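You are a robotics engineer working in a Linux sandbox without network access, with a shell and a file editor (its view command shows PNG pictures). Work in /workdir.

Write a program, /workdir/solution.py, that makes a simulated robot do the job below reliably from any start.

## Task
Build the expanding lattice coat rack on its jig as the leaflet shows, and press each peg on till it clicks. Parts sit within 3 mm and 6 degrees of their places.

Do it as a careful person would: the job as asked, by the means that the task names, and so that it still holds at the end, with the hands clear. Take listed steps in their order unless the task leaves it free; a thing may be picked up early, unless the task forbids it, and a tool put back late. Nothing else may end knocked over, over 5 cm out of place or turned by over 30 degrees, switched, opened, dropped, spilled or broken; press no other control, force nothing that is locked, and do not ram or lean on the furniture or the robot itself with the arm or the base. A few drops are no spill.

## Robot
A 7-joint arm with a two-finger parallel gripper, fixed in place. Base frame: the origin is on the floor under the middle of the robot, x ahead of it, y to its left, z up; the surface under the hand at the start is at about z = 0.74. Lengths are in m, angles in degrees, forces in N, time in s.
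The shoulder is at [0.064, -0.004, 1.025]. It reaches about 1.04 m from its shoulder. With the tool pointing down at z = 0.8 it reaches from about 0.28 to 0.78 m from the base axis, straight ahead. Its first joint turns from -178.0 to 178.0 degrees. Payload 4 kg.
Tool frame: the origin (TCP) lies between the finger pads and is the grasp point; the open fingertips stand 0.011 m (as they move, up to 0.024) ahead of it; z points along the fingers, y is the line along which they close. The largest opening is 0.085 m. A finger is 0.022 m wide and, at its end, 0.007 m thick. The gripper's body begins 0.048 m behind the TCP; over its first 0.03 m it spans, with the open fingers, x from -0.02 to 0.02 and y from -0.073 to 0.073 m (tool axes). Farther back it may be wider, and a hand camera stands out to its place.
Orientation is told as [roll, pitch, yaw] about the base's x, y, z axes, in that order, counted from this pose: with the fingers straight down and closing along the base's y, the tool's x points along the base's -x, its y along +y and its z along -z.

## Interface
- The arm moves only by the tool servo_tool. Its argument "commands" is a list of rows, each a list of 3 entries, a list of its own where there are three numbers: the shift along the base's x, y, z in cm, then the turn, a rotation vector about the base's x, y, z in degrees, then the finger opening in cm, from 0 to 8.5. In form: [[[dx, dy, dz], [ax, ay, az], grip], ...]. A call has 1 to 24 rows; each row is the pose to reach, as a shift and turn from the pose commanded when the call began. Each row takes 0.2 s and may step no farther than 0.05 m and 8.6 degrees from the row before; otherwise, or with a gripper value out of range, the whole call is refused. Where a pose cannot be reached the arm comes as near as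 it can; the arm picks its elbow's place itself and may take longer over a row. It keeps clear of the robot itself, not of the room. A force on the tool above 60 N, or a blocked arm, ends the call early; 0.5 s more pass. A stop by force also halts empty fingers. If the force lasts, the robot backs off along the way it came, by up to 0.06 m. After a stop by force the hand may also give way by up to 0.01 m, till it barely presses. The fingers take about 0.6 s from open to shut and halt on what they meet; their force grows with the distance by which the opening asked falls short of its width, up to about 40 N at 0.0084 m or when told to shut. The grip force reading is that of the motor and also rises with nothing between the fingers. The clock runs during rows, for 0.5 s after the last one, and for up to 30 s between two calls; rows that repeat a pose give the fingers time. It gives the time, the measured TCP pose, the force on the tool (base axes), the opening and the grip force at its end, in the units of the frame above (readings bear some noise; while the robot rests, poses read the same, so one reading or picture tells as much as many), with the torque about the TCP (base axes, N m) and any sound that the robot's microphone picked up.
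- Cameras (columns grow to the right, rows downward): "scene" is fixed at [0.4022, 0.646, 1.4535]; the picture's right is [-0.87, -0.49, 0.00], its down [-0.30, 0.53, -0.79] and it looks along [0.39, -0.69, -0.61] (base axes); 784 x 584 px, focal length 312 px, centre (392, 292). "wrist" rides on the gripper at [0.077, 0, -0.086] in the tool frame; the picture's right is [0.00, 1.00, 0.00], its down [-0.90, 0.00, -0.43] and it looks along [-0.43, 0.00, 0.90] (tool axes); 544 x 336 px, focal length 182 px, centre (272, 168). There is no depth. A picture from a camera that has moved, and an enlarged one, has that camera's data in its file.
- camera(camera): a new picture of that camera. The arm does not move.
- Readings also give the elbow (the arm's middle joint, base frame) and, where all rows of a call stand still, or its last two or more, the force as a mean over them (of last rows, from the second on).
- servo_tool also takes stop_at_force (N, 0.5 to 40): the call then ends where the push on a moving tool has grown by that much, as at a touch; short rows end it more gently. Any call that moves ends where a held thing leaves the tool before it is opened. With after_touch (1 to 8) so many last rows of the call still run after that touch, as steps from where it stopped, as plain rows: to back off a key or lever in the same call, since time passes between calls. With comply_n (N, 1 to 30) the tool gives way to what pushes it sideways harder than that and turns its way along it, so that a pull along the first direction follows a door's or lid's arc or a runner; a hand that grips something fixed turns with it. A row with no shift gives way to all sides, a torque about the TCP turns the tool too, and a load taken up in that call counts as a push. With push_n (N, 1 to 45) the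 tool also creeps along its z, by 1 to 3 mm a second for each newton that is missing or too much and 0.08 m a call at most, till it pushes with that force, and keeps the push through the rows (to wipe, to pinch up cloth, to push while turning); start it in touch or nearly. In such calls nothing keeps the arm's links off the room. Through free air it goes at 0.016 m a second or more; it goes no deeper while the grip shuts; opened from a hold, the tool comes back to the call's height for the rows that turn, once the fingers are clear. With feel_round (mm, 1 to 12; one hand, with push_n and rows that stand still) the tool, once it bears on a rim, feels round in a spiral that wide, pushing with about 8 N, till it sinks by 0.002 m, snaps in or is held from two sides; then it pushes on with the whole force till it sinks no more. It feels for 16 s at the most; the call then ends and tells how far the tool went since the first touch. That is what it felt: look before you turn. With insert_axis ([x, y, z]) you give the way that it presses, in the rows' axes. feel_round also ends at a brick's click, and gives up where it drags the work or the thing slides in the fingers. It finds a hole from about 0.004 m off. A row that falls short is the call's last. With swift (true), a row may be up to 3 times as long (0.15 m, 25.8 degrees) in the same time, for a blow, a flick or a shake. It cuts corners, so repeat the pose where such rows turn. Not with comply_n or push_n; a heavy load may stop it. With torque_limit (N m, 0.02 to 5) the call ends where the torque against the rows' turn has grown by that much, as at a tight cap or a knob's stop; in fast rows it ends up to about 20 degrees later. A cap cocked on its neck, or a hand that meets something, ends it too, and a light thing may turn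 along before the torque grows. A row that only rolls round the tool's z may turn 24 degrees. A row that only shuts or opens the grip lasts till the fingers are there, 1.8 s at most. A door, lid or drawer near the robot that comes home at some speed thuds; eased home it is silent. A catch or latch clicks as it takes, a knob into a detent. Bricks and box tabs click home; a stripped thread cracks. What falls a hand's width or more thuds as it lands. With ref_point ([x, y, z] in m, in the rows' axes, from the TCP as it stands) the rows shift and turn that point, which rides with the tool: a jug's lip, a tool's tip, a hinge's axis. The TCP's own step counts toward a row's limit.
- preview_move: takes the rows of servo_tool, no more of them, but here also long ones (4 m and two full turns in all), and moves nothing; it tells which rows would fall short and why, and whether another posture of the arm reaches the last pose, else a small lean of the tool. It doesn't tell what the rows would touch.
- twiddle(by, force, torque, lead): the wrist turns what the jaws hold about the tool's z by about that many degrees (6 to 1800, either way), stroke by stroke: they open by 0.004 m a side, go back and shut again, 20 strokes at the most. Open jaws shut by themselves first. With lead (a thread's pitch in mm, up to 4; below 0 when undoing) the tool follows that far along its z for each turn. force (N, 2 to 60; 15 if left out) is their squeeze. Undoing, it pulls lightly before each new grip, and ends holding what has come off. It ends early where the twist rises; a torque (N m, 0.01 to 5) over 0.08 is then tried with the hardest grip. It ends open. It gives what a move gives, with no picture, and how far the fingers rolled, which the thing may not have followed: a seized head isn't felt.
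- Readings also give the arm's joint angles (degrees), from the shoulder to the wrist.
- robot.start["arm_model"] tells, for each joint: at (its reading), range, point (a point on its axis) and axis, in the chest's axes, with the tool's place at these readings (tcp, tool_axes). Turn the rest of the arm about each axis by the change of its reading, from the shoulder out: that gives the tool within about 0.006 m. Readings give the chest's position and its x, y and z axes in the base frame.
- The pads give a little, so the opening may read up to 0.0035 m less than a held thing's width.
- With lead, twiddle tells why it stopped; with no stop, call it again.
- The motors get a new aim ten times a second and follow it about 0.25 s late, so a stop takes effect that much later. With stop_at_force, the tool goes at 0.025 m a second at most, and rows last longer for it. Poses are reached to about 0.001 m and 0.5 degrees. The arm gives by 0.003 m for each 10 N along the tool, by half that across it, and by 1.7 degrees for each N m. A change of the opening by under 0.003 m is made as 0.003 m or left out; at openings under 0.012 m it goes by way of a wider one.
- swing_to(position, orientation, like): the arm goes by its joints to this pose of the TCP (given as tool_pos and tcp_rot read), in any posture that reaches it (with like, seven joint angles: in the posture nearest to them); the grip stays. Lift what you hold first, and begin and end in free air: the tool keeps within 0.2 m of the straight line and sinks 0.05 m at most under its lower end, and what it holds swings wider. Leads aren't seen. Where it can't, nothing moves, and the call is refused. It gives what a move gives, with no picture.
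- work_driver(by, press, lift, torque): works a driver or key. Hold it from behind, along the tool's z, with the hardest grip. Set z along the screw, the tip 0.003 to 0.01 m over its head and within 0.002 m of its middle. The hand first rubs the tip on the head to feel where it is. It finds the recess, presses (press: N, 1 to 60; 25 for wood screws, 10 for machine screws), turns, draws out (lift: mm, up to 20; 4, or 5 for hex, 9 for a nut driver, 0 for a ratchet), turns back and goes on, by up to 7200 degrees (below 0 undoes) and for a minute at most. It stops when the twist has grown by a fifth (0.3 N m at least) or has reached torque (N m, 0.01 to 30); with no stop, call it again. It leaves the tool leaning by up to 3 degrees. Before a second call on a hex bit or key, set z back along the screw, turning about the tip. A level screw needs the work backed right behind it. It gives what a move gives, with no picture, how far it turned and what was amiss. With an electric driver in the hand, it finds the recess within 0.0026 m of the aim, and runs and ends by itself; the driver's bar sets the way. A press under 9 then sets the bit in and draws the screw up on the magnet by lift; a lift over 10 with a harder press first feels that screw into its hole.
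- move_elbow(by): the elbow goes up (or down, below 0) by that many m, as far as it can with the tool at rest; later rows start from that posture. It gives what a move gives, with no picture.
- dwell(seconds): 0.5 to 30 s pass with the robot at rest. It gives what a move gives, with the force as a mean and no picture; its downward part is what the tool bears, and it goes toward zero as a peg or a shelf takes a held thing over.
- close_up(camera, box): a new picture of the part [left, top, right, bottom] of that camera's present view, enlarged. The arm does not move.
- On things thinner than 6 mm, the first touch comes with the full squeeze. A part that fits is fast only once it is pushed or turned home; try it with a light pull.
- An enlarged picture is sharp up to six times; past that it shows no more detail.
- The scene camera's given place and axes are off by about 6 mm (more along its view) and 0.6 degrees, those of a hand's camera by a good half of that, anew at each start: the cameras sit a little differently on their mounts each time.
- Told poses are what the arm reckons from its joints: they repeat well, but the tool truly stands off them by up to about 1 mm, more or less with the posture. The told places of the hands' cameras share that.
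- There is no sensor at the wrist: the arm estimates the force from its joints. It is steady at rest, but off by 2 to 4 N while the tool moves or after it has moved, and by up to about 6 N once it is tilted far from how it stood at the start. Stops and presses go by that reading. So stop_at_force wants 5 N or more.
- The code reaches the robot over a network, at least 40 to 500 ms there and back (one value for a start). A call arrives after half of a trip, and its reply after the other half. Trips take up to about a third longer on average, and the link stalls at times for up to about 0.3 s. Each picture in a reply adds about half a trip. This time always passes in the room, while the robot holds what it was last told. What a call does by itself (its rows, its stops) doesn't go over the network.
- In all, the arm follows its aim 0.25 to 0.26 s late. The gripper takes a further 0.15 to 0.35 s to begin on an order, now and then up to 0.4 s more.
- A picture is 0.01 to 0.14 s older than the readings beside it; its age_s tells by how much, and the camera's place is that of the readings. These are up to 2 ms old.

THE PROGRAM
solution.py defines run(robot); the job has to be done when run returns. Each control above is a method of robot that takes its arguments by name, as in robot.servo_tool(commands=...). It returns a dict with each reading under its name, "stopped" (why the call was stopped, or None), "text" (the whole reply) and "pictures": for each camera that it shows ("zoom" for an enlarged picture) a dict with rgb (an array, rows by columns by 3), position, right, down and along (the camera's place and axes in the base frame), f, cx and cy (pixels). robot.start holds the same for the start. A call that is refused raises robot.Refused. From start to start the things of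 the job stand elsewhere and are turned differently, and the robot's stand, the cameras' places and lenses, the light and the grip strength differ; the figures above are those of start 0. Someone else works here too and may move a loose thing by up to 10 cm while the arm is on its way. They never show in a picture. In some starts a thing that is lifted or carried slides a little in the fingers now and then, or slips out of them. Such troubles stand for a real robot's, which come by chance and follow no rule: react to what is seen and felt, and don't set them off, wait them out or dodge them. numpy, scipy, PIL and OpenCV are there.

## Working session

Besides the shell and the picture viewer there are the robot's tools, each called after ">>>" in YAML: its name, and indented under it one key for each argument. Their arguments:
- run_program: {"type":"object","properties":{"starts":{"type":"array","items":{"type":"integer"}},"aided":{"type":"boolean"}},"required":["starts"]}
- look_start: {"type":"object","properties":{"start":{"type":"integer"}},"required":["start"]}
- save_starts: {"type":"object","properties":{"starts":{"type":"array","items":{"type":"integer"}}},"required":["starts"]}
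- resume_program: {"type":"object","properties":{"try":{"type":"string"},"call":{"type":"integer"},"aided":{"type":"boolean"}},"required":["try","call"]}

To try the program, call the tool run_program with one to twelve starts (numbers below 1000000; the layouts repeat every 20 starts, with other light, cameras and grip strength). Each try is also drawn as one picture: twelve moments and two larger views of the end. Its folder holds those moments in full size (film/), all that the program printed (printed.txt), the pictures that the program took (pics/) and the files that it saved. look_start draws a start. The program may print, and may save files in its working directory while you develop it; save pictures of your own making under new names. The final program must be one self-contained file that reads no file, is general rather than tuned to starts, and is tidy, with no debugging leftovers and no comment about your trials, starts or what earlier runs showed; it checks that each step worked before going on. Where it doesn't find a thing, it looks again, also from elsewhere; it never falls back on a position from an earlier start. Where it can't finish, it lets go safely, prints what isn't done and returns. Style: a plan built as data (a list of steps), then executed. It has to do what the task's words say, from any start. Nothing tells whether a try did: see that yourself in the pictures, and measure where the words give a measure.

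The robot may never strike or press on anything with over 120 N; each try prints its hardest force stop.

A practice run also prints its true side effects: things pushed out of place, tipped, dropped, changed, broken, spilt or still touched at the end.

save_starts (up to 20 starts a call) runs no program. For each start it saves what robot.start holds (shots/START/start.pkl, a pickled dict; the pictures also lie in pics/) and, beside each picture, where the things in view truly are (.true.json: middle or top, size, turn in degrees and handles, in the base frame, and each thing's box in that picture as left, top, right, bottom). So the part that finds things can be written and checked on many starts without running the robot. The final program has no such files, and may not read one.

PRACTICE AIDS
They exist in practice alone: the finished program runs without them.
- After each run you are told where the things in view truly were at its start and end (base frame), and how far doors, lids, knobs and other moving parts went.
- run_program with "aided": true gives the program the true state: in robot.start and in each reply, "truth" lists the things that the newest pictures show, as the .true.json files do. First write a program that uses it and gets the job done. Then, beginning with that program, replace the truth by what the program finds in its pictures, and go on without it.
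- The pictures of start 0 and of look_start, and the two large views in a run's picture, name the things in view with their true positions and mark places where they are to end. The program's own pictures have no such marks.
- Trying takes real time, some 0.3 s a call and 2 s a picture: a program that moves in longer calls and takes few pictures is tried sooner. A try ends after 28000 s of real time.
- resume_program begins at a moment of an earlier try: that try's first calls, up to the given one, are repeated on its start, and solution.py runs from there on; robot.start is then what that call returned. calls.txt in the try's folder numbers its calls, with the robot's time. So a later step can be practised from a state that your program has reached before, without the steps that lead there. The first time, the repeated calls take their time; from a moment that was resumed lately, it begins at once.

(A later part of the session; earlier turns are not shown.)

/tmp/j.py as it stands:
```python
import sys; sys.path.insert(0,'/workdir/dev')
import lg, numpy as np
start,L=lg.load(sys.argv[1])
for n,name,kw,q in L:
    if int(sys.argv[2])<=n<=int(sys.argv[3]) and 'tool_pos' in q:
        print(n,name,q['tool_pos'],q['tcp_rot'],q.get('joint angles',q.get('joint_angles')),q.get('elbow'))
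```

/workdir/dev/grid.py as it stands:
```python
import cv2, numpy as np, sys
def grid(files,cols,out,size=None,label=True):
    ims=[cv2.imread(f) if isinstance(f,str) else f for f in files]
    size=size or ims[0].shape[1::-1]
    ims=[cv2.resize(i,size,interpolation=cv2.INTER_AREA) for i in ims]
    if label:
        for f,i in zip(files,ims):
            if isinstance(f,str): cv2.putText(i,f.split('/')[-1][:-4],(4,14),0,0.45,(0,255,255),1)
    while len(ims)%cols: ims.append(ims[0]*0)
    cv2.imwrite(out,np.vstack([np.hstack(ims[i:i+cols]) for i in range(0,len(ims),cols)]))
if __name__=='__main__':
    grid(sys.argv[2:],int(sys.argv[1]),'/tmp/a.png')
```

>>> run_program:
  starts: [0,2,7,9]

```text
start 0: the program ran to its end; ended at 619 s after 467 calls; force stops 0; side effects: none; picture: runs/015_start0/film.png
truly, at the start (base frame, m): pivot pin middle [0.596, 0.237, 0.766], turned -90.0 degrees; pivot pin middle [0.642, 0.237, 0.766], turned -90.0 degrees; pivot pin middle [0.688, 0.237, 0.766], turned -90.0 degrees; pivot pin middle [0.734, 0.237, 0.766], turned -90.0 degrees; pivot pin middle [0.619, 0.193, 0.766], turned -90.0 degrees; pivot pin middle [0.665, 0.193, 0.766], turned -90.0 degrees; pivot pin middle [0.711, 0.193, 0.766], turned -90.0 degrees; short slat middle [0.774, -0.416, 0.755], turned 12.0 degrees; long slat middle [0.686, -0.316, 0.755], turned 3.0 degrees; short slat middle [0.611, -0.469, 0.745], turned 6.0 degrees; short slat middle [0.767, -0.362, 0.755], turned 0.0 degrees; long slat middle [0.718, -0.233, 0.755], turned 2.0 degrees; short slat middle [0.593, -0.391, 0.755], turned -1.0 degrees; coat peg middle [0.596, 0.347, 0.775], turned 0.0 degrees; coat peg middle [0.642, 0.347, 0.775], turned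 0.0 degrees; coat peg middle [0.688, 0.347, 0.775], turned 0.0 degrees
truly, at the end (base frame, m): short slat middle [0.616, 0.077, 0.77], turned 45.0 degrees; long slat middle [0.65, -0.025, 0.77], turned 45.0 degrees; short slat middle [0.684, -0.127, 0.77], turned 45.0 degrees; short slat middle [0.684, 0.077, 0.76], turned -45.0 degrees; long slat middle [0.65, -0.025, 0.76], turned -45.0 degrees; short slat middle [0.616, -0.127, 0.76], turned -45.0 degrees; coat peg middle [0.582, 0.043, 0.805], turned 0.0 degrees; coat peg middle [0.65, -0.025, 0.804], turned 14.0 degrees; coat peg middle [0.717, 0.043, 0.804], turned 0.0 degrees; coat peg middle [0.649, 0.111, 0.804], turned 0.0 degrees; coat peg middle [0.717, -0.093, 0.804], turned 0.0 degrees; coat peg middle [0.65, -0.161, 0.803], turned 0.0 degrees; coat peg middle [0.581, -0.093, 0.805], turned 0.0 degrees
[467] The rack is built and every peg has clicked.

start 2: the program ran to its end; ended at 530 s after 326 calls; force stops 0; side effects: none; picture: runs/015_start2/film.png
truly, at the start (base frame, m): pivot pin middle [0.596, 0.237, 0.766], turned -90.0 degrees; pivot pin middle [0.642, 0.237, 0.766], turned -90.0 degrees; pivot pin middle [0.688, 0.237, 0.766], turned -90.0 degrees; pivot pin middle [0.734, 0.237, 0.766], turned -90.0 degrees; pivot pin middle [0.619, 0.193, 0.766], turned -90.0 degrees; pivot pin middle [0.665, 0.193, 0.766], turned -90.0 degrees; pivot pin middle [0.711, 0.193, 0.766], turned -90.0 degrees; short slat middle [0.826, -0.443, 0.753], turned 8.0 degrees; long slat middle [0.684, -0.319, 0.755], turned 2.0 degrees; short slat middle [0.611, -0.456, 0.75], turned 4.0 degrees; short slat middle [0.765, -0.385, 0.755], turned 6.0 degrees; long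 slat middle [0.653, -0.226, 0.755], turned -1.0 degrees; short slat middle [0.594, -0.381, 0.755], turned 10.0 degrees; coat peg middle [0.596, 0.347, 0.775], turned 0.0 degrees; coat peg middle [0.642, 0.347, 0.775], turned 0.0 degrees; coat peg middle [0.688, 0.347, 0.775], turned 0.0 degrees
truly, at the end (base frame, m): pivot pin middle [0.582, 0.043, 0.769], turned -90.0 degrees; pivot pin middle [0.65, -0.025, 0.769], turned -90.0 degrees; pivot pin middle [0.718, 0.043, 0.769], turned -89.0 degrees; pivot pin middle [0.65, 0.111, 0.769], turned -90.0 degrees; pivot pin middle [0.718, -0.093, 0.769], turned -91.0 degrees; pivot pin middle [0.65, -0.161, 0.769], turned -91.0 degrees; pivot pin middle [0.582, -0.093, 0.769], turned -90.0 degrees; short slat middle [0.826, -0.443, 0.753], turned 8.0 degrees; long slat middle [0.65, -0.025, 0.77], turned 45.0 degrees; short slat middle [0.611, -0.456, 0.751], turned 3.0 degrees; short slat middle [0.616, -0.127, 0.76], turned -45.0 degrees; long slat middle [0.65, -0.025, 0.76], turned -45.0 degrees; short slat middle [0.684, 0.077, 0.76], turned -45.0 degrees; coat peg middle [0.596, 0.347, 0.775], turned 0.0 degrees; coat peg middle [0.642, 0.347, 0.775], turned 0.0 degrees; coat peg middle [0.688, 0.347, 0.775], turned 0.0 degrees
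[244] Trying to fit the short slat at near left - left: the short slat isn't properly between the fingers.
[252] Trying to fit the short slat at near left - left: there is no room to grasp the short slat.
[259] Trying to fit the short slat at near left - left: there is no room to grasp the short slat.
[266] Trying to fit the short slat at near left - left: there is no room to grasp the short slat.
[273] Trying to fit the short slat at near left - left: there is no room to grasp the short slat.
[280] Trying to fit the short slat at near left - left: there is no room to grasp the short slat.
[287] Trying to fit the short slat at near left - left: there is no room to grasp the short slat.
[294] Trying to fit the short slat at near left - left: there is no room to grasp the short slat.
[301] Trying to fit the short slat at near left - left: there is no room to grasp the short slat.
[308] Trying to fit the short slat at near left - left: there is no room to grasp the short slat.
[315] Trying to fit the short slat at near left - left: there is no room to grasp the short slat.
[322] Trying to fit the short slat at near left - left: there is no room to grasp the short slat.
[325] Giving up: too many tries to fit the short slat at near left - left.
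[326] Not done: fit the short slat at near left - left; fit the short slat at right - far right; fit the peg at right; press the peg at right; fit the peg a

start 7: the program ran to its end; ended at 360 s after 243 calls; force stops 0; side effects: rack slat11 is still touched; picture: runs/015_start7/film.png
truly, at the start (base frame, m): pivot pin middle [0.596, 0.237, 0.766], turned -90.0 degrees; pivot pin middle [0.642, 0.237, 0.766], turned -90.0 degrees; pivot pin middle [0.688, 0.237, 0.766], turned -90.0 degrees; pivot pin middle [0.734, 0.237, 0.766], turned -90.0 degrees; pivot pin middle [0.619, 0.193, 0.766], turned -90.0 degrees; pivot pin middle [0.666, 0.193, 0.766], turned -93.0 degrees; pivot pin middle [0.711, 0.193, 0.766], turned -90.0 degrees; short slat middle [0.82, -0.442, 0.753], turned -2.0 degrees; long slat middle [0.751, -0.306, 0.755], turned 8.0 degrees; short slat middle [0.617, -0.454, 0.75], turned 1.0 degrees; short slat middle [0.836, -0.378, 0.752], turned 5.0 degrees; long slat middle [0.615, -0.216, 0.75], turned -1.0 degrees; short slat middle [0.545, -0.309, 0.752], turned -33.0 degrees; coat peg middle [0.596, 0.347, 0.775], turned 0.0 degrees; coat peg middle [0.642, 0.347, 0.775], turned 0.0 degrees; coat peg middle [0.688, 0.347, 0.775], turned 0.0 degrees
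truly, at the end (base frame, m): pivot pin middle [0.582, 0.043, 0.769], turned -90.0 degrees; pivot pin middle [0.65, -0.025, 0.769], turned -81.0 degrees; pivot pin middle [0.718, 0.043, 0.769], turned -90.0 degrees; pivot pin middle [0.65, 0.111, 0.769], turned -90.0 degrees; pivot pin middle [0.718, -0.093, 0.769], turned -90.0 degrees; pivot pin middle [0.65, -0.161, 0.769], turned -93.0 degrees; pivot pin middle [0.582, -0.093, 0.769], turned -90.0 degrees; short slat middle [0.82, -0.442, 0.753], turned -2.0 degrees; long slat middle [0.751, -0.306, 0.755], turned 8.0 degrees; short slat middle [0.617, -0.454, 0.75], turned 1.0 degrees; short slat middle [0.836, -0.378, 0.752], turned 5.0 degrees; long slat middle [0.454, -0.024, 0.782], turned -90.0 degrees; short slat middle [0.545, -0.309, 0.752], turned -33.0 degrees; coat peg middle [0.596, 0.347, 0.775], turned 0.0 degrees; coat peg middle [0.642, 0.347, 0.775], turned 0.0 degrees; coat peg middle [0.688, 0.347, 0.775], turned 0.0 degrees
ng to fit the pin at middle: the pin isn't where it was.
[219] Trying to fit the long slat at near left - middle - far right: the arm falls short.
[220] Trying to fit the long slat at near left - middle - far right: the arm falls short.
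[221] Trying to fit the long slat at near left - middle - far right: the arm falls short.
[222] Trying to fit the long slat at near left - middle - far right: the arm falls short.
[223] Trying to fit the long slat at near left - middle - far right: the arm falls short.
[224] Trying to fit the long slat at near left - middle - far right: the arm falls short.
[225] Trying to fit the long slat at near left - middle - far right: the arm falls short.
[226] Trying to fit the long slat at near left - middle - far right: the arm falls short.
[227] Trying to fit the long slat at near left - middle - far right: the arm falls short.
[228] Trying to fit the long slat at near left - middle - far right: the arm falls short.
[229] Trying to fit the long slat at near left - middle - far right: the arm falls short.
[230] Trying to fit the long slat at near left - middle - far right: the arm falls short.
[231] Trying to fit the long slat at near left - middle - far right: the arm falls short.
[232] Trying to fit the long slat at near left - middle - far right: the arm falls short.
[233] Trying to fit the long slat at near left - middle - far right: the arm falls short.
[234] Trying to fit the long slat at near left - middle - far right: the arm falls short.
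[235] Trying to fit the long slat at near left - middle - far right: the arm falls short.
[236] Trying to fit the long slat at near left - middle - far right: the arm falls short.
[237] Trying to fit the long slat at near left - middle - far right: the arm falls short.
[238] Trying to fit the long slat at near left - middle - far right: the arm falls short.
[239] Trying to fit the long slat at near left - middle - far right: the arm falls short.
[240] Trying to fit the long slat at near left - middle - far right: the arm falls short.
[241] Trying to fit the long slat at near left - middle - far right: the arm falls short.
[242] Trying to fit the long slat at near left - middle - far right: the arm falls short.
[242] Giving up: too many tries to fit the long slat at near left - middle - far right.
[243] Giving up: the arm falls short.
[243] Not done: fit the long slat at near left - middle - far right; fit the short slat at left - far left; fit the short slat at near right - right; fit th

start 9: the program ran to its end; ended at 1007 s after 641 calls; force stops 0; side effects: none; picture: runs/015_start9/film.png
truly, at the start (base frame, m): pivot pin middle [0.596, 0.237, 0.766], turned -90.0 degrees; pivot pin middle [0.642, 0.237, 0.766], turned -90.0 degrees; pivot pin middle [0.688, 0.237, 0.766], turned -90.0 degrees; pivot pin middle [0.734, 0.237, 0.766], turned -90.0 degrees; pivot pin middle [0.619, 0.193, 0.766], turned -90.0 degrees; pivot pin middle [0.665, 0.193, 0.766], turned -90.0 degrees; pivot pin middle [0.711, 0.192, 0.766], turned -93.0 degrees; short slat middle [0.747, -0.451, 0.753], turned -13.0 degrees; long slat middle [0.687, -0.292, 0.755], turned -2.0 degrees; short slat middle [0.522, -0.438, 0.75], turned -20.0 degrees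; short slat middle [0.825, -0.38, 0.753], turned 6.0 degrees; long slat middle [0.685, -0.25, 0.755], turned 0.0 degrees; short slat middle [0.591, -0.342, 0.755], turned 8.0 degrees; coat peg middle [0.596, 0.347, 0.775], turned 0.0 degrees; coat peg middle [0.642, 0.347, 0.775], turned 0.0 degrees; coat peg middle [0.688, 0.347, 0.775], turned 0.0 degrees
truly, at the end (base frame, m): pivot pin middle [0.65, 0.111, 0.769], turned -90.0 degrees; short slat middle [0.683, -0.126, 0.77], turned 45.0 degrees; long slat middle [0.65, -0.025, 0.77], turned 45.0 degrees; short slat middle [0.616, 0.077, 0.77], turned 45.0 degrees; short slat middle [0.616, -0.126, 0.76], turned -45.0 degrees; long slat middle [0.65, -0.025, 0.76], turned -45.0 degrees; short slat middle [0.684, 0.077, 0.76], turned -45.0 degrees; coat peg middle [0.717, 0.043, 0.804], turned 0.0 degrees; coat peg middle [0.581, -0.093, 0.804], turned 0.0 degrees; coat peg middle [0.649, -0.025, 0.804], turned 0.0 degrees; coat peg middle [0.581, 0.043, 0.804], turned 0.0 degrees; coat peg middle [0.805, -0.021, 0.751], turned 21.0 degrees; coat peg middle [0.649, -0.16, 0.804], turned -1.0 degrees; coat peg middle [0.717, -0.092, 0.804], turned -1.0 degrees
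[355] Trying to fit the peg at far right: the peg isn't on its seat.
[419] Trying to fit the peg at far right: the peg isn't on its seat.
[429] Trying to fit the peg at far right: there is no room to grasp the peg.
[572] Trying to fit the peg at left: there is no room to grasp the peg.
[578] Trying to fit the peg at left: there is no room to grasp the peg.
[584] Trying to fit the peg at left: there is no room to grasp the peg.
[590] Trying to fit the peg at left: there is no room to grasp the peg.
[596] Trying to fit the peg at left: there is no room to grasp the peg.
[602] Trying to fit the peg at left: there is no room to grasp the peg.
[608] Trying to fit the peg at left: there is no room to grasp the peg.
[614] Trying to fit the peg at left: there is no room to grasp the peg.
[620] Trying to fit the peg at left: there is no room to grasp the peg.
[626] Trying to fit the peg at left: there is no room to grasp the peg.
[632] Trying to fit the peg at left: there is no room to grasp the peg.
[638] Trying to fit the peg at left: there is no room to grasp the peg.
[640] Giving up: too many tries to fit the peg at left.
[641] Not done: fit the peg at left; press the peg at left.
```

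```bash
cd /workdir; echo == 2; awk -F'[][ ]' '$2>=150 && $2<=260' runs/015_start2/dbg.txt | cut -c1-170; echo == 7;  awk -F'[][ ]' '$2>=200 && $2<=221' runs/015_start7/dbg.txt | cut -c1-220; grep '##' runs/015_start7/dbg.txt | head -4; python /tmp/j.py 015_start7 212 222
```

```text
== 2
[153 239s]   as held [0.4 0.4 0.4 0.1 0.1 0. ] 0.97
[153 239s]   in hand [0.4 0.4 0.4 0.1 0.1 0. ] 0.97 8.1
[153 239s]   mate [-0.   0.4] 1.0
[155 242s]   down [0.3 0.  0.2 0.1 0.1 0. ] [-0.8 -2.6  2.7]
[158 245s]   in place fit the pin at left [ 1.1  0.4  2.  -0.1  0.2  0. ] 0.67 2.35 1.0
[158 245s] fit the long slat at near left - middle - far right 
[162 249s]   located long slat [ 653.3 -226.6  755.4   -0.6    0.1   -1.4] 0.71 1.0 0.98
[162 249s]   grasp [ 653.3 -226.6  775.   180.     0.1   -1.4] held [  0.    0.   19.6 179.4   0.    0. ] 32.1
[164 254s]   still [-0.   0.4  0.   0.   0.   0. ] 1.0
[167 258s]   gripped 22.0 [-0.1  0.   0.3  0.1 -0.2  0.1]
[171 263s]   as held [-0.4  0.4 -0.1 -2.7 -0.  -0.1] 0.96
[171 263s]   in hand [-0.4  0.4 -0.1 -2.7 -0.  -0.1] 0.96 22.0
[173 267s]   down [0.3 0.5 0.4 0.1 0.  0.1] [ 0.5 -1.   3.3]
[176 270s]   in place fit the long slat at near left - middle - far right [ 0.1  0.7  0.1  0.2 -0.1  0.1] 0.97 0.92 0.99
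[176 270s] fit the short slat at left - far left 
[181 276s]   located short slat [ 593.6 -381.3  755.5   -0.7   -0.     9.8] 0.72 0.99 0.98
[181 276s]   grasp [ 593.6 -381.3  775.1  180.    -0.     9.8] held [  0.    0.   19.5 179.3   0.    0. ] 32.13
[183 279s]   still [ 0.2  0.2 -0.   0.   0.  -0. ] 0.98
[186 283s]   gripped 22.0 [-0.1  0.6  0.1  0.3 -0.   0.1]
[190 290s]   as held [-0.1 -0.2 -0.7  0.5  0.2 -0.1] 0.97
[190 290s]   in hand [-0.1 -0.2 -0.7  0.5  0.2 -0.1] 0.97 22.0
[192 294s]   down [ 0.6 -0.  -0.9  0.3 -0.  -0.1] [ 1.1 -1.2  0.3]
[195 297s]   in place fit the short slat at left - far left [ 0.7 -0.2 -0.2  0.9 -0.1 -0.2] 0.99 0.88 0.98
[195 297s] fit the short slat at near right - right 
[200 303s]   located short slat [ 765.1 -385.5  755.2   -1.     0.     5.6] 0.73 0.98 0.99
[200 303s]   grasp [ 762.2 -385.8  777.2  180.   -25.     5.6] held [ -6.6   0.   21.1 179.  -25.    0. ] 32.18
[202 306s]   still [ 0.1  0.2  0.   0.   0.  -0. ] 1.0
[205 310s]   gripped 22.0 [ 0.  -0.6 -0.3  0.1  0.1 -0.1]
[210 318s]   as held [-0.1  0.9  0.1 -1.1 -0.2  0. ] 0.96
[210 318s]   in hand [-0.1  0.9  0.1 -1.1 -0.2  0. ] 0.96 22.0
[212 322s]   down [-0.2  0.   0.2  0.  -0.1  0.3] [0.9 0.5 1.1]
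[215 325s]   in place fit the short slat at near right - right [-0.3 -0.3  0.  -0.1 -0.5  0.2] 0.98 0.84 0.99
[215 325s] fit the long slat at near right - middle - far left 
[219 330s]   located long slat [ 684.1 -319.6  755.6   -0.6   -0.     1.9] 0.76 1.0 0.98
[219 330s]   grasp [ 684.1 -319.6  775.2  180.    -0.     1.9] held [  0.    0.   19.6 179.4   0.   -0. ] 32.11
[221 334s]   still [ 0.2 -0.1  0.   0.   0.  -0. ] 0.99
[224 338s]   gripped 22.0 [-0.   0.3 -0.2  0.3  0.1  0.1]
[228 344s]   as held [-0.4 -0.7 -0.2 -1.6  0.1  0. ] 0.96
[228 344s]   in hand [-0.4 -0.7 -0.2 -1.6  0.1  0. ] 0.96 22.0
[230 348s]   down [-0.5  0.1  0.4  0.  -0.1  0.3] [-0.4 -0.2  2.3]
[233 350s]   in place fit the long slat at near right - middle - far left [-0.3  0.4  0.1 -0.4  0.1  0.3] 0.99 1.14 0.99
[233 350s] fit the short slat at near left - left 
[238 356s]   located short slat [ 611.  -456.6  750.3   32.6    0.1    3.6] 0.8 0.99 1.0
[238 356s]   grasp [ 609.4 -456.7  768.5  180.    -4.9    3.6] held [   0.     0.    18.3 -147.4   -5.     0. ] 33.92
[240 360s]   still [ 0.1  0.2 -0.   0.   0.  -0. ] 1.0
[243 364s]   gripped 10.0 [-0.1 -0.2  0.2  0.1 -0.   0.2]
[244 365s] ## Trying to fit the short slat at near left - left: the short slat isn't properly between the fingers.
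[244 365s] fit the short slat at near left - left upset
[247 370s]   in place fit the short slat at near left - left [-0.4 -0.2 -2.2  0.1  0.5 -0.2] 0.18 2.87 0.1
[248 370s]   in place fit the long slat at near right - middle - far left [-0.2  0.2 -0.1 -1.   0.4  0.3] 0.87 1.47 0.99
[248 370s] fit the short slat at near left - left 
[252 375s]   located short slat [ 826.4 -443.2  752.9    1.5    6.8    8.1] 0.8 0.99 0.98
[252 375s] ## Trying to fit the short slat at near left - left: there is no room to grasp the short slat.
[252 375s] fit the short slat at near left - left upset
[254 380s]   in place fit the short slat at near left - left [-0.3  0.1 -2.8 -0.   0.7 -0.1] 0.18 3.62 0.1
[255 380s]   in place fit the long slat at near right - middle - far left [ 0.   0.2 -0.1 -0.8  0.5  0.3] 0.86 1.61 0.99
[255 380s] fit the short slat at near left - left 
[259 385s]   located short slat [ 611.  -456.4  750.9   89.4    0.     3.3] 0.48 0.98 0.91
[259 385s] ## Trying to fit the short slat at near left - left: there is no room to grasp the short slat.
[259 385s] fit the short slat at near left - left upset
== 7
[202 311s]   as held [ 0.2 -0.3  0.8 -0.2  0.1 -0. ] 0.98
[202 311s]   in hand [ 0.2 -0.3  0.8 -0.2  0.1 -0. ] 0.98 8.0
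[202 311s]   mate [-0.4  0. ] 1.0
[204 314s]   down [ 0.2  0.3  0.3 -0.   0.   0.2] [-1.4 -1.1  2.9]
[207 316s]   in place fit the pin at left [ 0.7  0.4  2.3  0.   0.  -0. ] 0.84 2.42 1.0
[207 316s] fit the long slat at near left - middle - far right 
[211 321s]   located long slat [ 614.8 -216.1  751.1  -31.8    0.    -0.8] 0.81 0.94 1.0
[211 321s]   grasp [ 536.8 -215.   768.6  180.     0.    -0.8] held [ 78.    0.   17.5 148.2   0.    0. ] 33.97
[213 329s]   still [ 0.6 -0.  -0.1 -0.  -0.  -0. ] 1.0
[216 333s]   gripped 24.0 [ 0.1  0.5 -0.1 -0.1  0.   0. ]
[219 339s] !! out of reach, approached as far as the arm can: row 13 (row 13: joint 4 at its end (1 is at the shoulder); short by 0.018 m and 6.0 degrees)
[219 339s] ## Trying to fit the long slat at near left - middle - far right: the arm falls short.
[219 339s] fit the long slat at near left - middle - far right upset
[220 340s] !! out of reach, approached as far as the arm can: row 1 (row 1: joint 4 at its end (1 is at the shoulder); short by 0.016 m and 5.0 degrees)
[220 340s] ## Trying to fit the long slat at near left - middle - far right: the arm falls short.
[220 340s] fit the long slat at near left - middle - far right upset
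[221 342s] !! out of reach, approached as far as the arm can: row 1 (row 1: joint 4 at its end (1 is at the shoulder); short by 0.009 m and 3.0 degrees)
[221 342s] ## Trying to fit the long slat at near left - middle - far right: the arm falls short.
[221 342s] fit the long slat at near left - middle - far right upset
[97 188s] ## Trying to fit the pin at middle: the arm stopped: stopped in row 5: the held thing left the tool; the commanded pose is now the measured one.
[108 198s] ## Trying to fit the pin at middle: the pin isn't where it was.
[219 339s] ## Trying to fit the long slat at near left - middle - far right: the arm falls short.
[220 340s] ## Trying to fit the long slat at near left - middle - far right: the arm falls short.
212 servo_tool [0.5373, -0.2145, 0.7959] [0.1, -0.1, 179.2] [-29.0, 45.3, -8.0, 88.8, 8.0, 46.5, 17.0] [0.318, -0.1501, 1.321]
214 servo_tool [0.5363, -0.215, 0.7765] [0.1, -0.1, 179.2] [-28.9, 47.1, -7.6, 89.5, 8.3, 44.0, 16.9] [0.327, -0.154, 1.312]
215 servo_tool [0.5365, -0.2161, 0.7683] [0.1, -0.1, 179.2] [-28.9, 47.9, -7.5, 89.7, 8.4, 42.9, 16.9] [0.3301, -0.1559, 1.3068]
216 servo_tool [0.5369, -0.2155, 0.7687] [0.1, 0.0, 179.2] [-28.9, 47.9, -7.5, 89.6, 8.4, 43.0, 16.8] [0.33, -0.155, 1.3081]
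217 servo_tool [0.537, -0.2151, 0.7812] [0.1, -0.1, 179.2] [-28.9, 46.7, -7.7, 89.3, 8.2, 44.6, 16.9] [0.3251, -0.1521, 1.314]
218 servo_tool [0.5367, -0.2152, 0.8011] [-0.3, -0.1, 179.2] [-29.5, 44.9, -8.2, 88.4, 7.6, 47.4, 17.6] [0.3151, -0.1513, 1.3231]
219 servo_tool [0.446, 0.0364, 0.8011] [-30.3, 1.7, 95.3] [-29.0, 45.1, -51.7, 145.2, -50.3, -46.1, -36.4] [0.3129, -0.15, 1.326]
220 servo_tool [0.4463, 0.0375, 0.801] [-30.3, 1.3, 94.8] [-33.9, 51.8, -61.8, 145.0, -56.3, -54.5, -29.6] [0.3269, -0.1899, 1.29]
221 servo_tool [0.4454, 0.046, 0.7991] [-30.7, 0.8, 92.3] [-36.0, 75.3, -85.6, 145.0, -65.7, -85.9, -20.2] [0.3809, -0.2472, 1.138]
222 servo_tool [0.445, 0.048, 0.799] [-30.7, 0.9, 91.7] [-35.2, 75.1, -85.4, 145.0, -65.9, -86.3, -21.3] [0.3841, -0.243, 1.1389]
```

View /workdir/runs/015_start0/film.png

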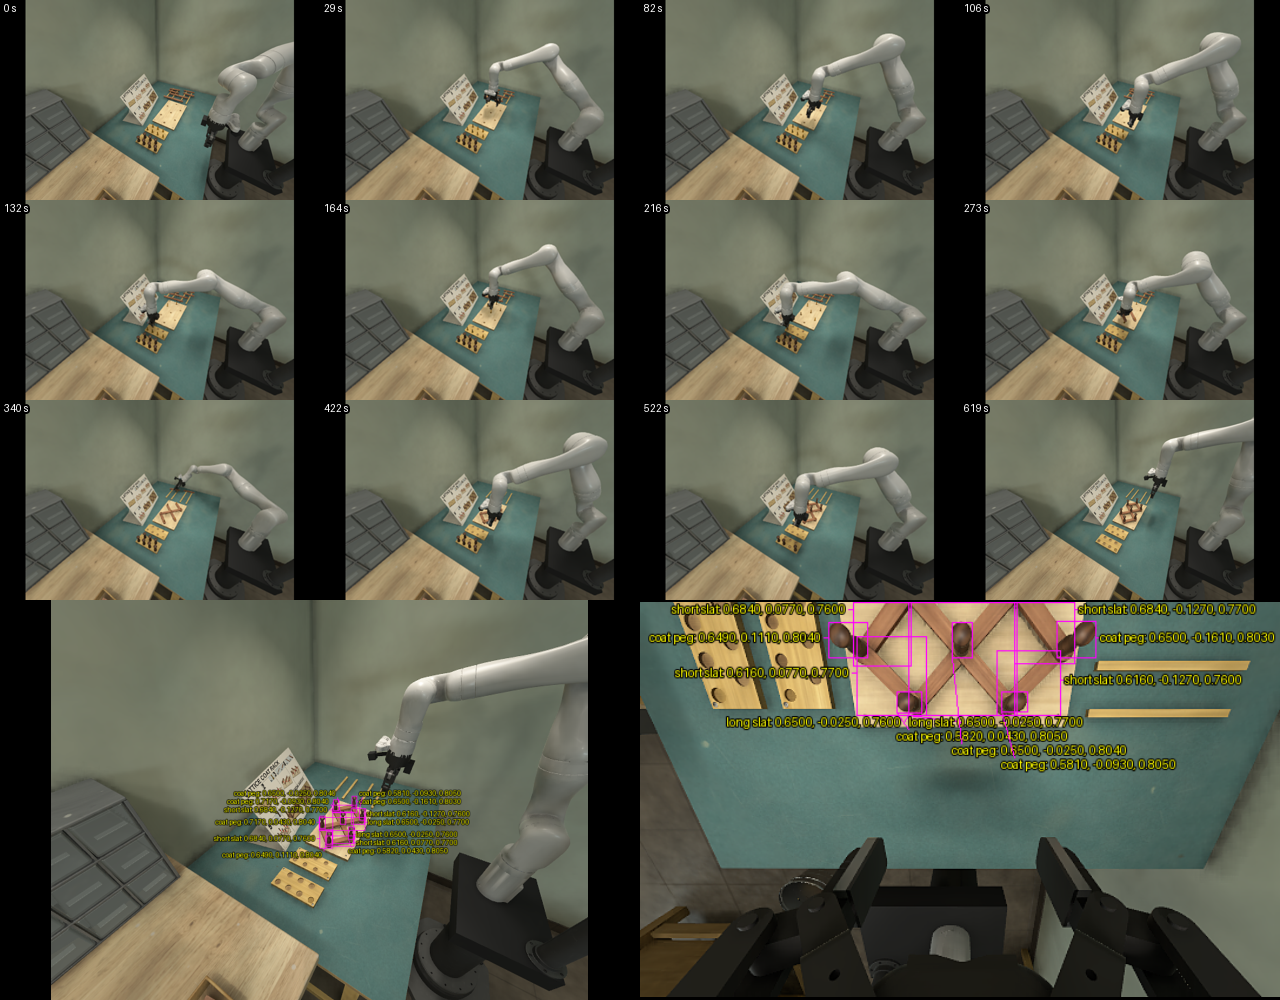

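```bash
cd /workdir && awk -F'[][ ]' '$2>=290 && $2<=450' runs/015_start9/dbg.txt | grep -v spotted | cut -c1-170; python dev/lg.py calls 015_start9 346 356
```

```text
[293 491s]   located short slat [447.9 -23.5 745.4  -1.    0.2 -86.9] 0.84 1.0 0.97
[293 491s]   grasp [447.9 -23.6 764.9 180.    0.2 -86.9] held [  0.   -0.   19.5 179.    0.    0. ] 32.17
[295 496s]   still [-0.   0.2  0.   0.   0.  -0. ] 0.97
[298 500s]   gripped 22.0 [-0.5 -0.1 -0.1 -0.1 -0.   0.1]
[302 509s]   as held [ 0.9  0.6  0.2  0.7 -0.1 -0.2] 0.99
[302 509s]   in hand [ 0.9  0.6  0.2  0.7 -0.1 -0.2] 0.99 22.0
[304 513s]   down [ 0.4 -0.6 -0.3  0.4  0.2  0.2] [-1.4 -0.4  1. ]
[307 516s]   in place fit the short slat at right - far right [ 0.5 -0.6 -0.4 -0.1  0.3  0.3] 0.96 1.1 0.99
[307 516s] fit the peg at right 
[311 522s]   located peg [664.3 303.4 747.8   0.    0.1   0. ] 0.87 0.88 1.0
[311 522s]   grasp [664.3 303.4 811.5 180.    0.    0. ] held [  -0.1   -0.    63.6 -180.    -0.1    0. ] 32.7
[313 524s]   still [ 0.2 -0.   0.1  0.   0.1 -0. ] 0.85
[316 528s]   gripped 22.8 [-0.8  0.1 -0.3  0.1 -0.1 -0. ]
[320 536s]   as held [ 0.2 -0.   0.4 -0.7  0.   0. ] 0.98
[320 536s]   in hand [ 0.2 -0.   0.4 -0.7  0.   0. ] 0.98 22.8
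[320 536s]   mate [ 0.4 -0.2] 0.92
[322 540s]   down [ 1.   0.   2.1  0.  -0.1  0. ] [-2.5  0.6  5.9]
[324 543s]   twisted [ 0.6  0.1 -0.5  0.2 -0.1  0. ] [-1.4  1.7  1. ]
[327 547s]   in place fit the peg at right [ 0.8  0.1 -0.5  0.1 -0.4 -0. ] 0.9 0.95 0.98
[327 547s] press the peg at right 
[329 550s]   press 0.0 [-0.2  0.8  6. ] [-1.6  0.4 -1.3] 0
[330 552s]   press 4.0 [-0.6  0.8  5.2] [-1.1  0.1  3.7] 0
[331 553s]   press 8.0 [-1.2  0.7  5. ] [-1.  -0.6  8.7] 0
[332 554s]   press 12.0 [-1.9  0.7  4. ] [-0.9 -0.1 12.5] 0
[333 555s]   press 16.0 [-2.1  1.   3.4] [-1.7 -0.4 15.7] 0
[334 556s] !! heard: snap
[334 556s]   press 20.0 [-3.2  1.2 -0.3] [ 1.9 -0.8 16.5] 1
[335 558s] fit the peg at far right 
[339 563s]   located peg [618.1 303.4 747.4   0.1   0.1   0. ] 0.88 0.88 1.0
[339 563s]   grasp [618.2 303.3 811.  180.    0.    0. ] held [  -0.1   -0.1   63.6 -179.9   -0.1    0. ] 32.7
[341 565s]   still [ 0.1  0.1  0.1  0.   0.1 -0. ] 0.88
[344 570s]   gripped 22.8 [ 0.1  0.4  0.3 -0.1  0.  -0.1]
[348 578s]   as held [ 0.5 -0.4  0.6 -0.4  0.1 -0. ] 0.93
[348 578s]   in hand [ 0.5 -0.4  0.6 -0.4  0.1 -0. ] 0.93 22.8
[348 578s]   mate [ 0.3 -0. ] 0.97
[350 581s]   down [ 1.  -0.8  3.3 -0.3  0.1  0. ] [-1.1  0.1  4.8]
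[352 584s]   twisted [-0.1 -0.4  2.3  0.1  0.1  0. ] [-0.3  1.5  0.6]
[355 588s]   in place fit the peg at far right [-0.6 -0.4 -2.3 -0.7 -1.   0. ] 0.15 3.1 0.41
[355 588s]   in place fit the peg at far right [-1.1 -0.4  0.6 -2.7  1.1 -0. ] 0.2 2.64 0.34
[355 588s]   in place fit the peg at far right [ 2.  -1.2  2.1 -1.3  0.4 -0. ] 0.13 3.41 0.6
[355 588s] ## Trying to fit the peg at far right: the peg isn't on its seat.
[355 588s] fit the peg at far right upset
[357 590s]   in place fit the peg at far right [-1.5 -1.8  0.2 -3.6  2.7 -0.1] 0.11 2.73 0.39
[357 590s]   in place fit the peg at far right [ 0.5  0.3  0.2  0.6  2.9 -0. ] 0.09 3.51 0.39
[357 590s]   in place fit the peg at far right [ 0.5 -1.9  0.5 -2.2  0.5 -0. ] 0.13 2.18 0.49
[358 590s]   in place fit the short slat at near left - left [-0.   0.7 -0.5  0.1  0.  -0.1] 0.98 0.95 0.98
[359 590s]   in place fit the long slat at near right - middle - far left [-0.1  0.7 -0.6  1.   0.6  0. ] 0.86 2.21 1.0
[361 593s] fit the peg at far right 
[365 601s]   located peg [715.8 -83.9 788.3 179.7  65.2 -89.9] 0.44 0.95 1.0
[365 601s]   grasp [ 715.5  -38.1  781.3 -180.     0.   -89.6] held [ 45.9  -0.   -7.    0.   65.2 180. ] 32.7
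[367 607s]   still [ 0.1 -0.3 -0.   0.1  0.1  0. ] 0.96
[370 612s]   gripped 22.4 [-0.1 -0.2  0.5 -0.1  0.2 -0.3]
[377 621s]   as held [ 0.2  0.5 -0.1  0.6 -0.5 -0. ] 0.9
[377 621s]   in hand [ 0.2  0.5 -0.1  0.6 -0.5 -0. ] 0.9 22.4
[377 621s]   put down [ 449.3   -7.7  767.2 -180.    25.   -90.3] [449.1 -52.5 754.6 -90.  -90.    0. ]
[381 627s] fit the peg at far right 
[385 633s]   located peg [449.3 -52.3 750.9  -0.3  87.8  90.4] 0.77 0.91 0.95
[385 633s]   grasp [448.6   7.3 767.1 180.  -50.  -89.3] held [ 25.9   0.   56.  180.   37.8   0. ] 32.7
[387 640s]   still [-0.2  0.2  0.1 -0.  -0.  -0. ] 0.88
[390 644s]   gripped 22.4 [ 0.1 -0.1 -0.  -0.1 -0.1  0.1]
[395 652s]   as held [0.  0.3 1.2 0.6 1.2 0. ] 0.95
[395 652s]   in hand [0.  0.3 1.2 0.6 1.2 0. ] 0.95 22.4
[395 652s]   put down [449.5 -36.7 799.7 179.1  36.7 -90.5] [449.1 -24.  740.5   0.    0.  -90. ]
[399 659s] fit the peg at far right 
[403 666s]   located peg [449.5 -22.5 741.2   0.    0.1   0. ] 0.9 0.97 1.0
[403 666s]   grasp [449.6 -22.5 804.8 180.    0.    0. ] held [  -0.1   -0.    63.6 -180.    -0.1    0. ] 32.7
[405 668s]   still [ 0.1 -0.3  0.   0.1 -0.  -0. ] 0.96
[408 672s]   gripped 22.4 [ 0.3  0.1 -0.1 -0.2 -0.3  0.3]
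[412 678s]   as held [-0.1 -0.3  0.2 -0.8  0.   0. ] 0.99
[412 678s]   in hand [-0.1 -0.3  0.2 -0.8  0.   0. ] 0.99 22.4
[412 678s]   mate [0.3 0.1] 0.9
[414 681s]   down [ 1.  -0.3  3.3 -0.1 -0.1 -0.4] [-2.6 -0.1  4.6]
[416 685s]   twisted [-0.  -0.2  2.5 -0.3  0.2 -0.2] [-2.   1.4  1.2]
[419 688s]   in place fit the peg at far right [ 0.4  1.7  0.2  2.4 -2.3 -0.1] 0.1 2.28 0.44
[419 688s]   in place fit the peg at far right [-0.9 -0.1  1.1 -0.3  0.9 -0. ] 0.08 1.63 0.36
[419 688s]   in place fit the peg at far right [-0.4  1.9  1.2  2.4  2.8  0.1] 0.09 3.15 0.66
[419 688s] ## Trying to fit the peg at far right: the peg isn't on its seat.
[419 688s] fit the peg at far right upset
[421 691s]   in place fit the peg at far right [ 3.8  6.4  0.9  6.1 -4.9 -0.3] 0.2 7.89 0.61
[421 691s]   in place fit the peg at far right [ 1.7 -2.3  0.6 -1.2  0.2 -0. ] 0.09 3.01 0.41
[421 691s]   in place fit the peg at far right [-0.   2.  -0.2  2.8  0.9  0. ] 0.07 2.19 0.68
[422 691s]   in place fit the short slat at near left - left [ 0.1  0.7 -0.2  0.1 -0.  -0.1] 0.98 0.82 0.99
[423 691s]   in place fit the long slat at near right - middle - far left [ 0.   1.  -0.7  3.3  0.6  0.1] 0.99 2.97 1.0
[425 694s] fit the peg at far right 
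[429 701s]   located peg [796.6   7.6 749.6  -2.7  87.6 -78.6] 0.69 0.94 0.98
[429 701s] ## Trying to fit the peg at far right: there is no room to grasp the peg.
[429 701s] fit the peg at far right upset
[431 705s]   in place fit the peg at far right [ 3.6 -2.3  0.5 -4.1 -7.8  0.3] 0.08 5.13 0.57
[431 705s]   in place fit the peg at far right [ 2.8 -1.5  0.5 -0.4 -1.4  0. ] 0.12 3.31 0.41
[431 705s]   in place fit the peg at far right [ 1.   3.1 -0.4  3.7 -1.  -0. ] 0.1 3.57 0.67
[432 705s]   in place fit the short slat at near left - left [ 0.4  0.6 -0.5  0.   0.2 -0. ] 0.98 0.99 0.99
[433 705s]   in place fit the long slat at near right - middle - far left [ 0.1  1.1 -0.7  5.   0.5  0. ] 0.99 3.01 1.0
[433 705s] fit the peg at far right 
[437 711s]   located peg [710.2 303.4 747.5   0.    0.1   0. ] 0.88 0.87 1.0
[437 711s]   grasp [709.1 303.4 812.  180.   -5.    0. ] held [  -4.5   -0.    64.4 -180.    -5.1    0. ] 32.7
[439 713s]   still [-0.   0.2  0.1  0.1  0.1  0. ] 0.88
[442 718s]   gripped 22.8 [ 0.6  0.2 -0.1 -0.3  0.   0.3]
[446 726s]   as held [ 0.3 -0.2  0.9 -0.6 -0.   0. ] 0.97
[446 726s]   in hand [ 0.3 -0.2  0.9 -0.6 -0.   0. ] 0.97 22.8
[446 726s]   mate [-0. -0.] 0.97
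[448 729s]   down [ 1.4 -0.9  3.4 -0.4 -0.3  0. ] [-2.8  0.6  4.3]
[450 733s]   twisted [ 0.2 -0.4  2.5 -0.3  0.1 -0.4] [-0.2  0.5  3.3]
346 servo_tool 3 {} [ 0.  0. 35.] [0.6177, 0.3028, 0.8585] [0.1, 0.0, -179.9] [-0.6, -0.5, -1.8] 0.0228 39.6  
347 servo_tool 16 {} [  78.9 -395.8    6.4] [0.6969, -0.0928, 0.8641] [0.1, 0.0, -180.0] [-1.7, 0.9, -1.1] 0.0228 39.8  
348 close_up
349 servo_tool 4 {} [19.7  0.  -7.6] [0.7164, -0.0931, 0.8563] [0.0, 0.0, -180.0] [-2.4, 0.1, -1.2] 0.0228 39.9  
350 servo_tool 3 {'stop_at_force': 14} [  0.    0.  -12.6] [0.7179, -0.0929, 0.848] [0.1, 0.1, -179.9] [-1.1, 0.1, 4.8] 0.0228 40.0  
351 servo_tool 9 {} [-1.6  0.2 -0.7] [0.7163, -0.0929, 0.847] [-0.2, 0.3, -179.9] [0.0, 1.5, 3.3] 0.0228 39.8  
352 servo_tool 1 {'stop_at_force': 14} [ 1.6 -0.2  1.2] [0.7168, -0.093, 0.847] [-0.3, 0.1, -179.9] [-0.3, 1.5, 0.6] 0.0228 39.6  
353 servo_tool 2 {} [0. 0. 0.] [0.7168, -0.093, 0.8446] [-0.3, 0.1, -179.9] [0.2, -0.1, -2.7] 0.0312 0.0  
354 servo_tool 5 {} [ 0.   0.  34.3] [0.7167, -0.0928, 0.8788] [-0.3, 0.1, -179.9] [-2.2, -1.3, -0.7] 0.0312 0.1  
355 close_up
356 servo_tool 6 {} [-78.   68.3 103.1] [0.6391, -0.0244, 0.9814] [0.0, 4.9, 179.9] [-0.3, 0.1, -0.7] 0.0852 0.0  
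```

```bash
cd /workdir && python dev/lg.py range 015_start9 340 375
```

```text
(no output)
```

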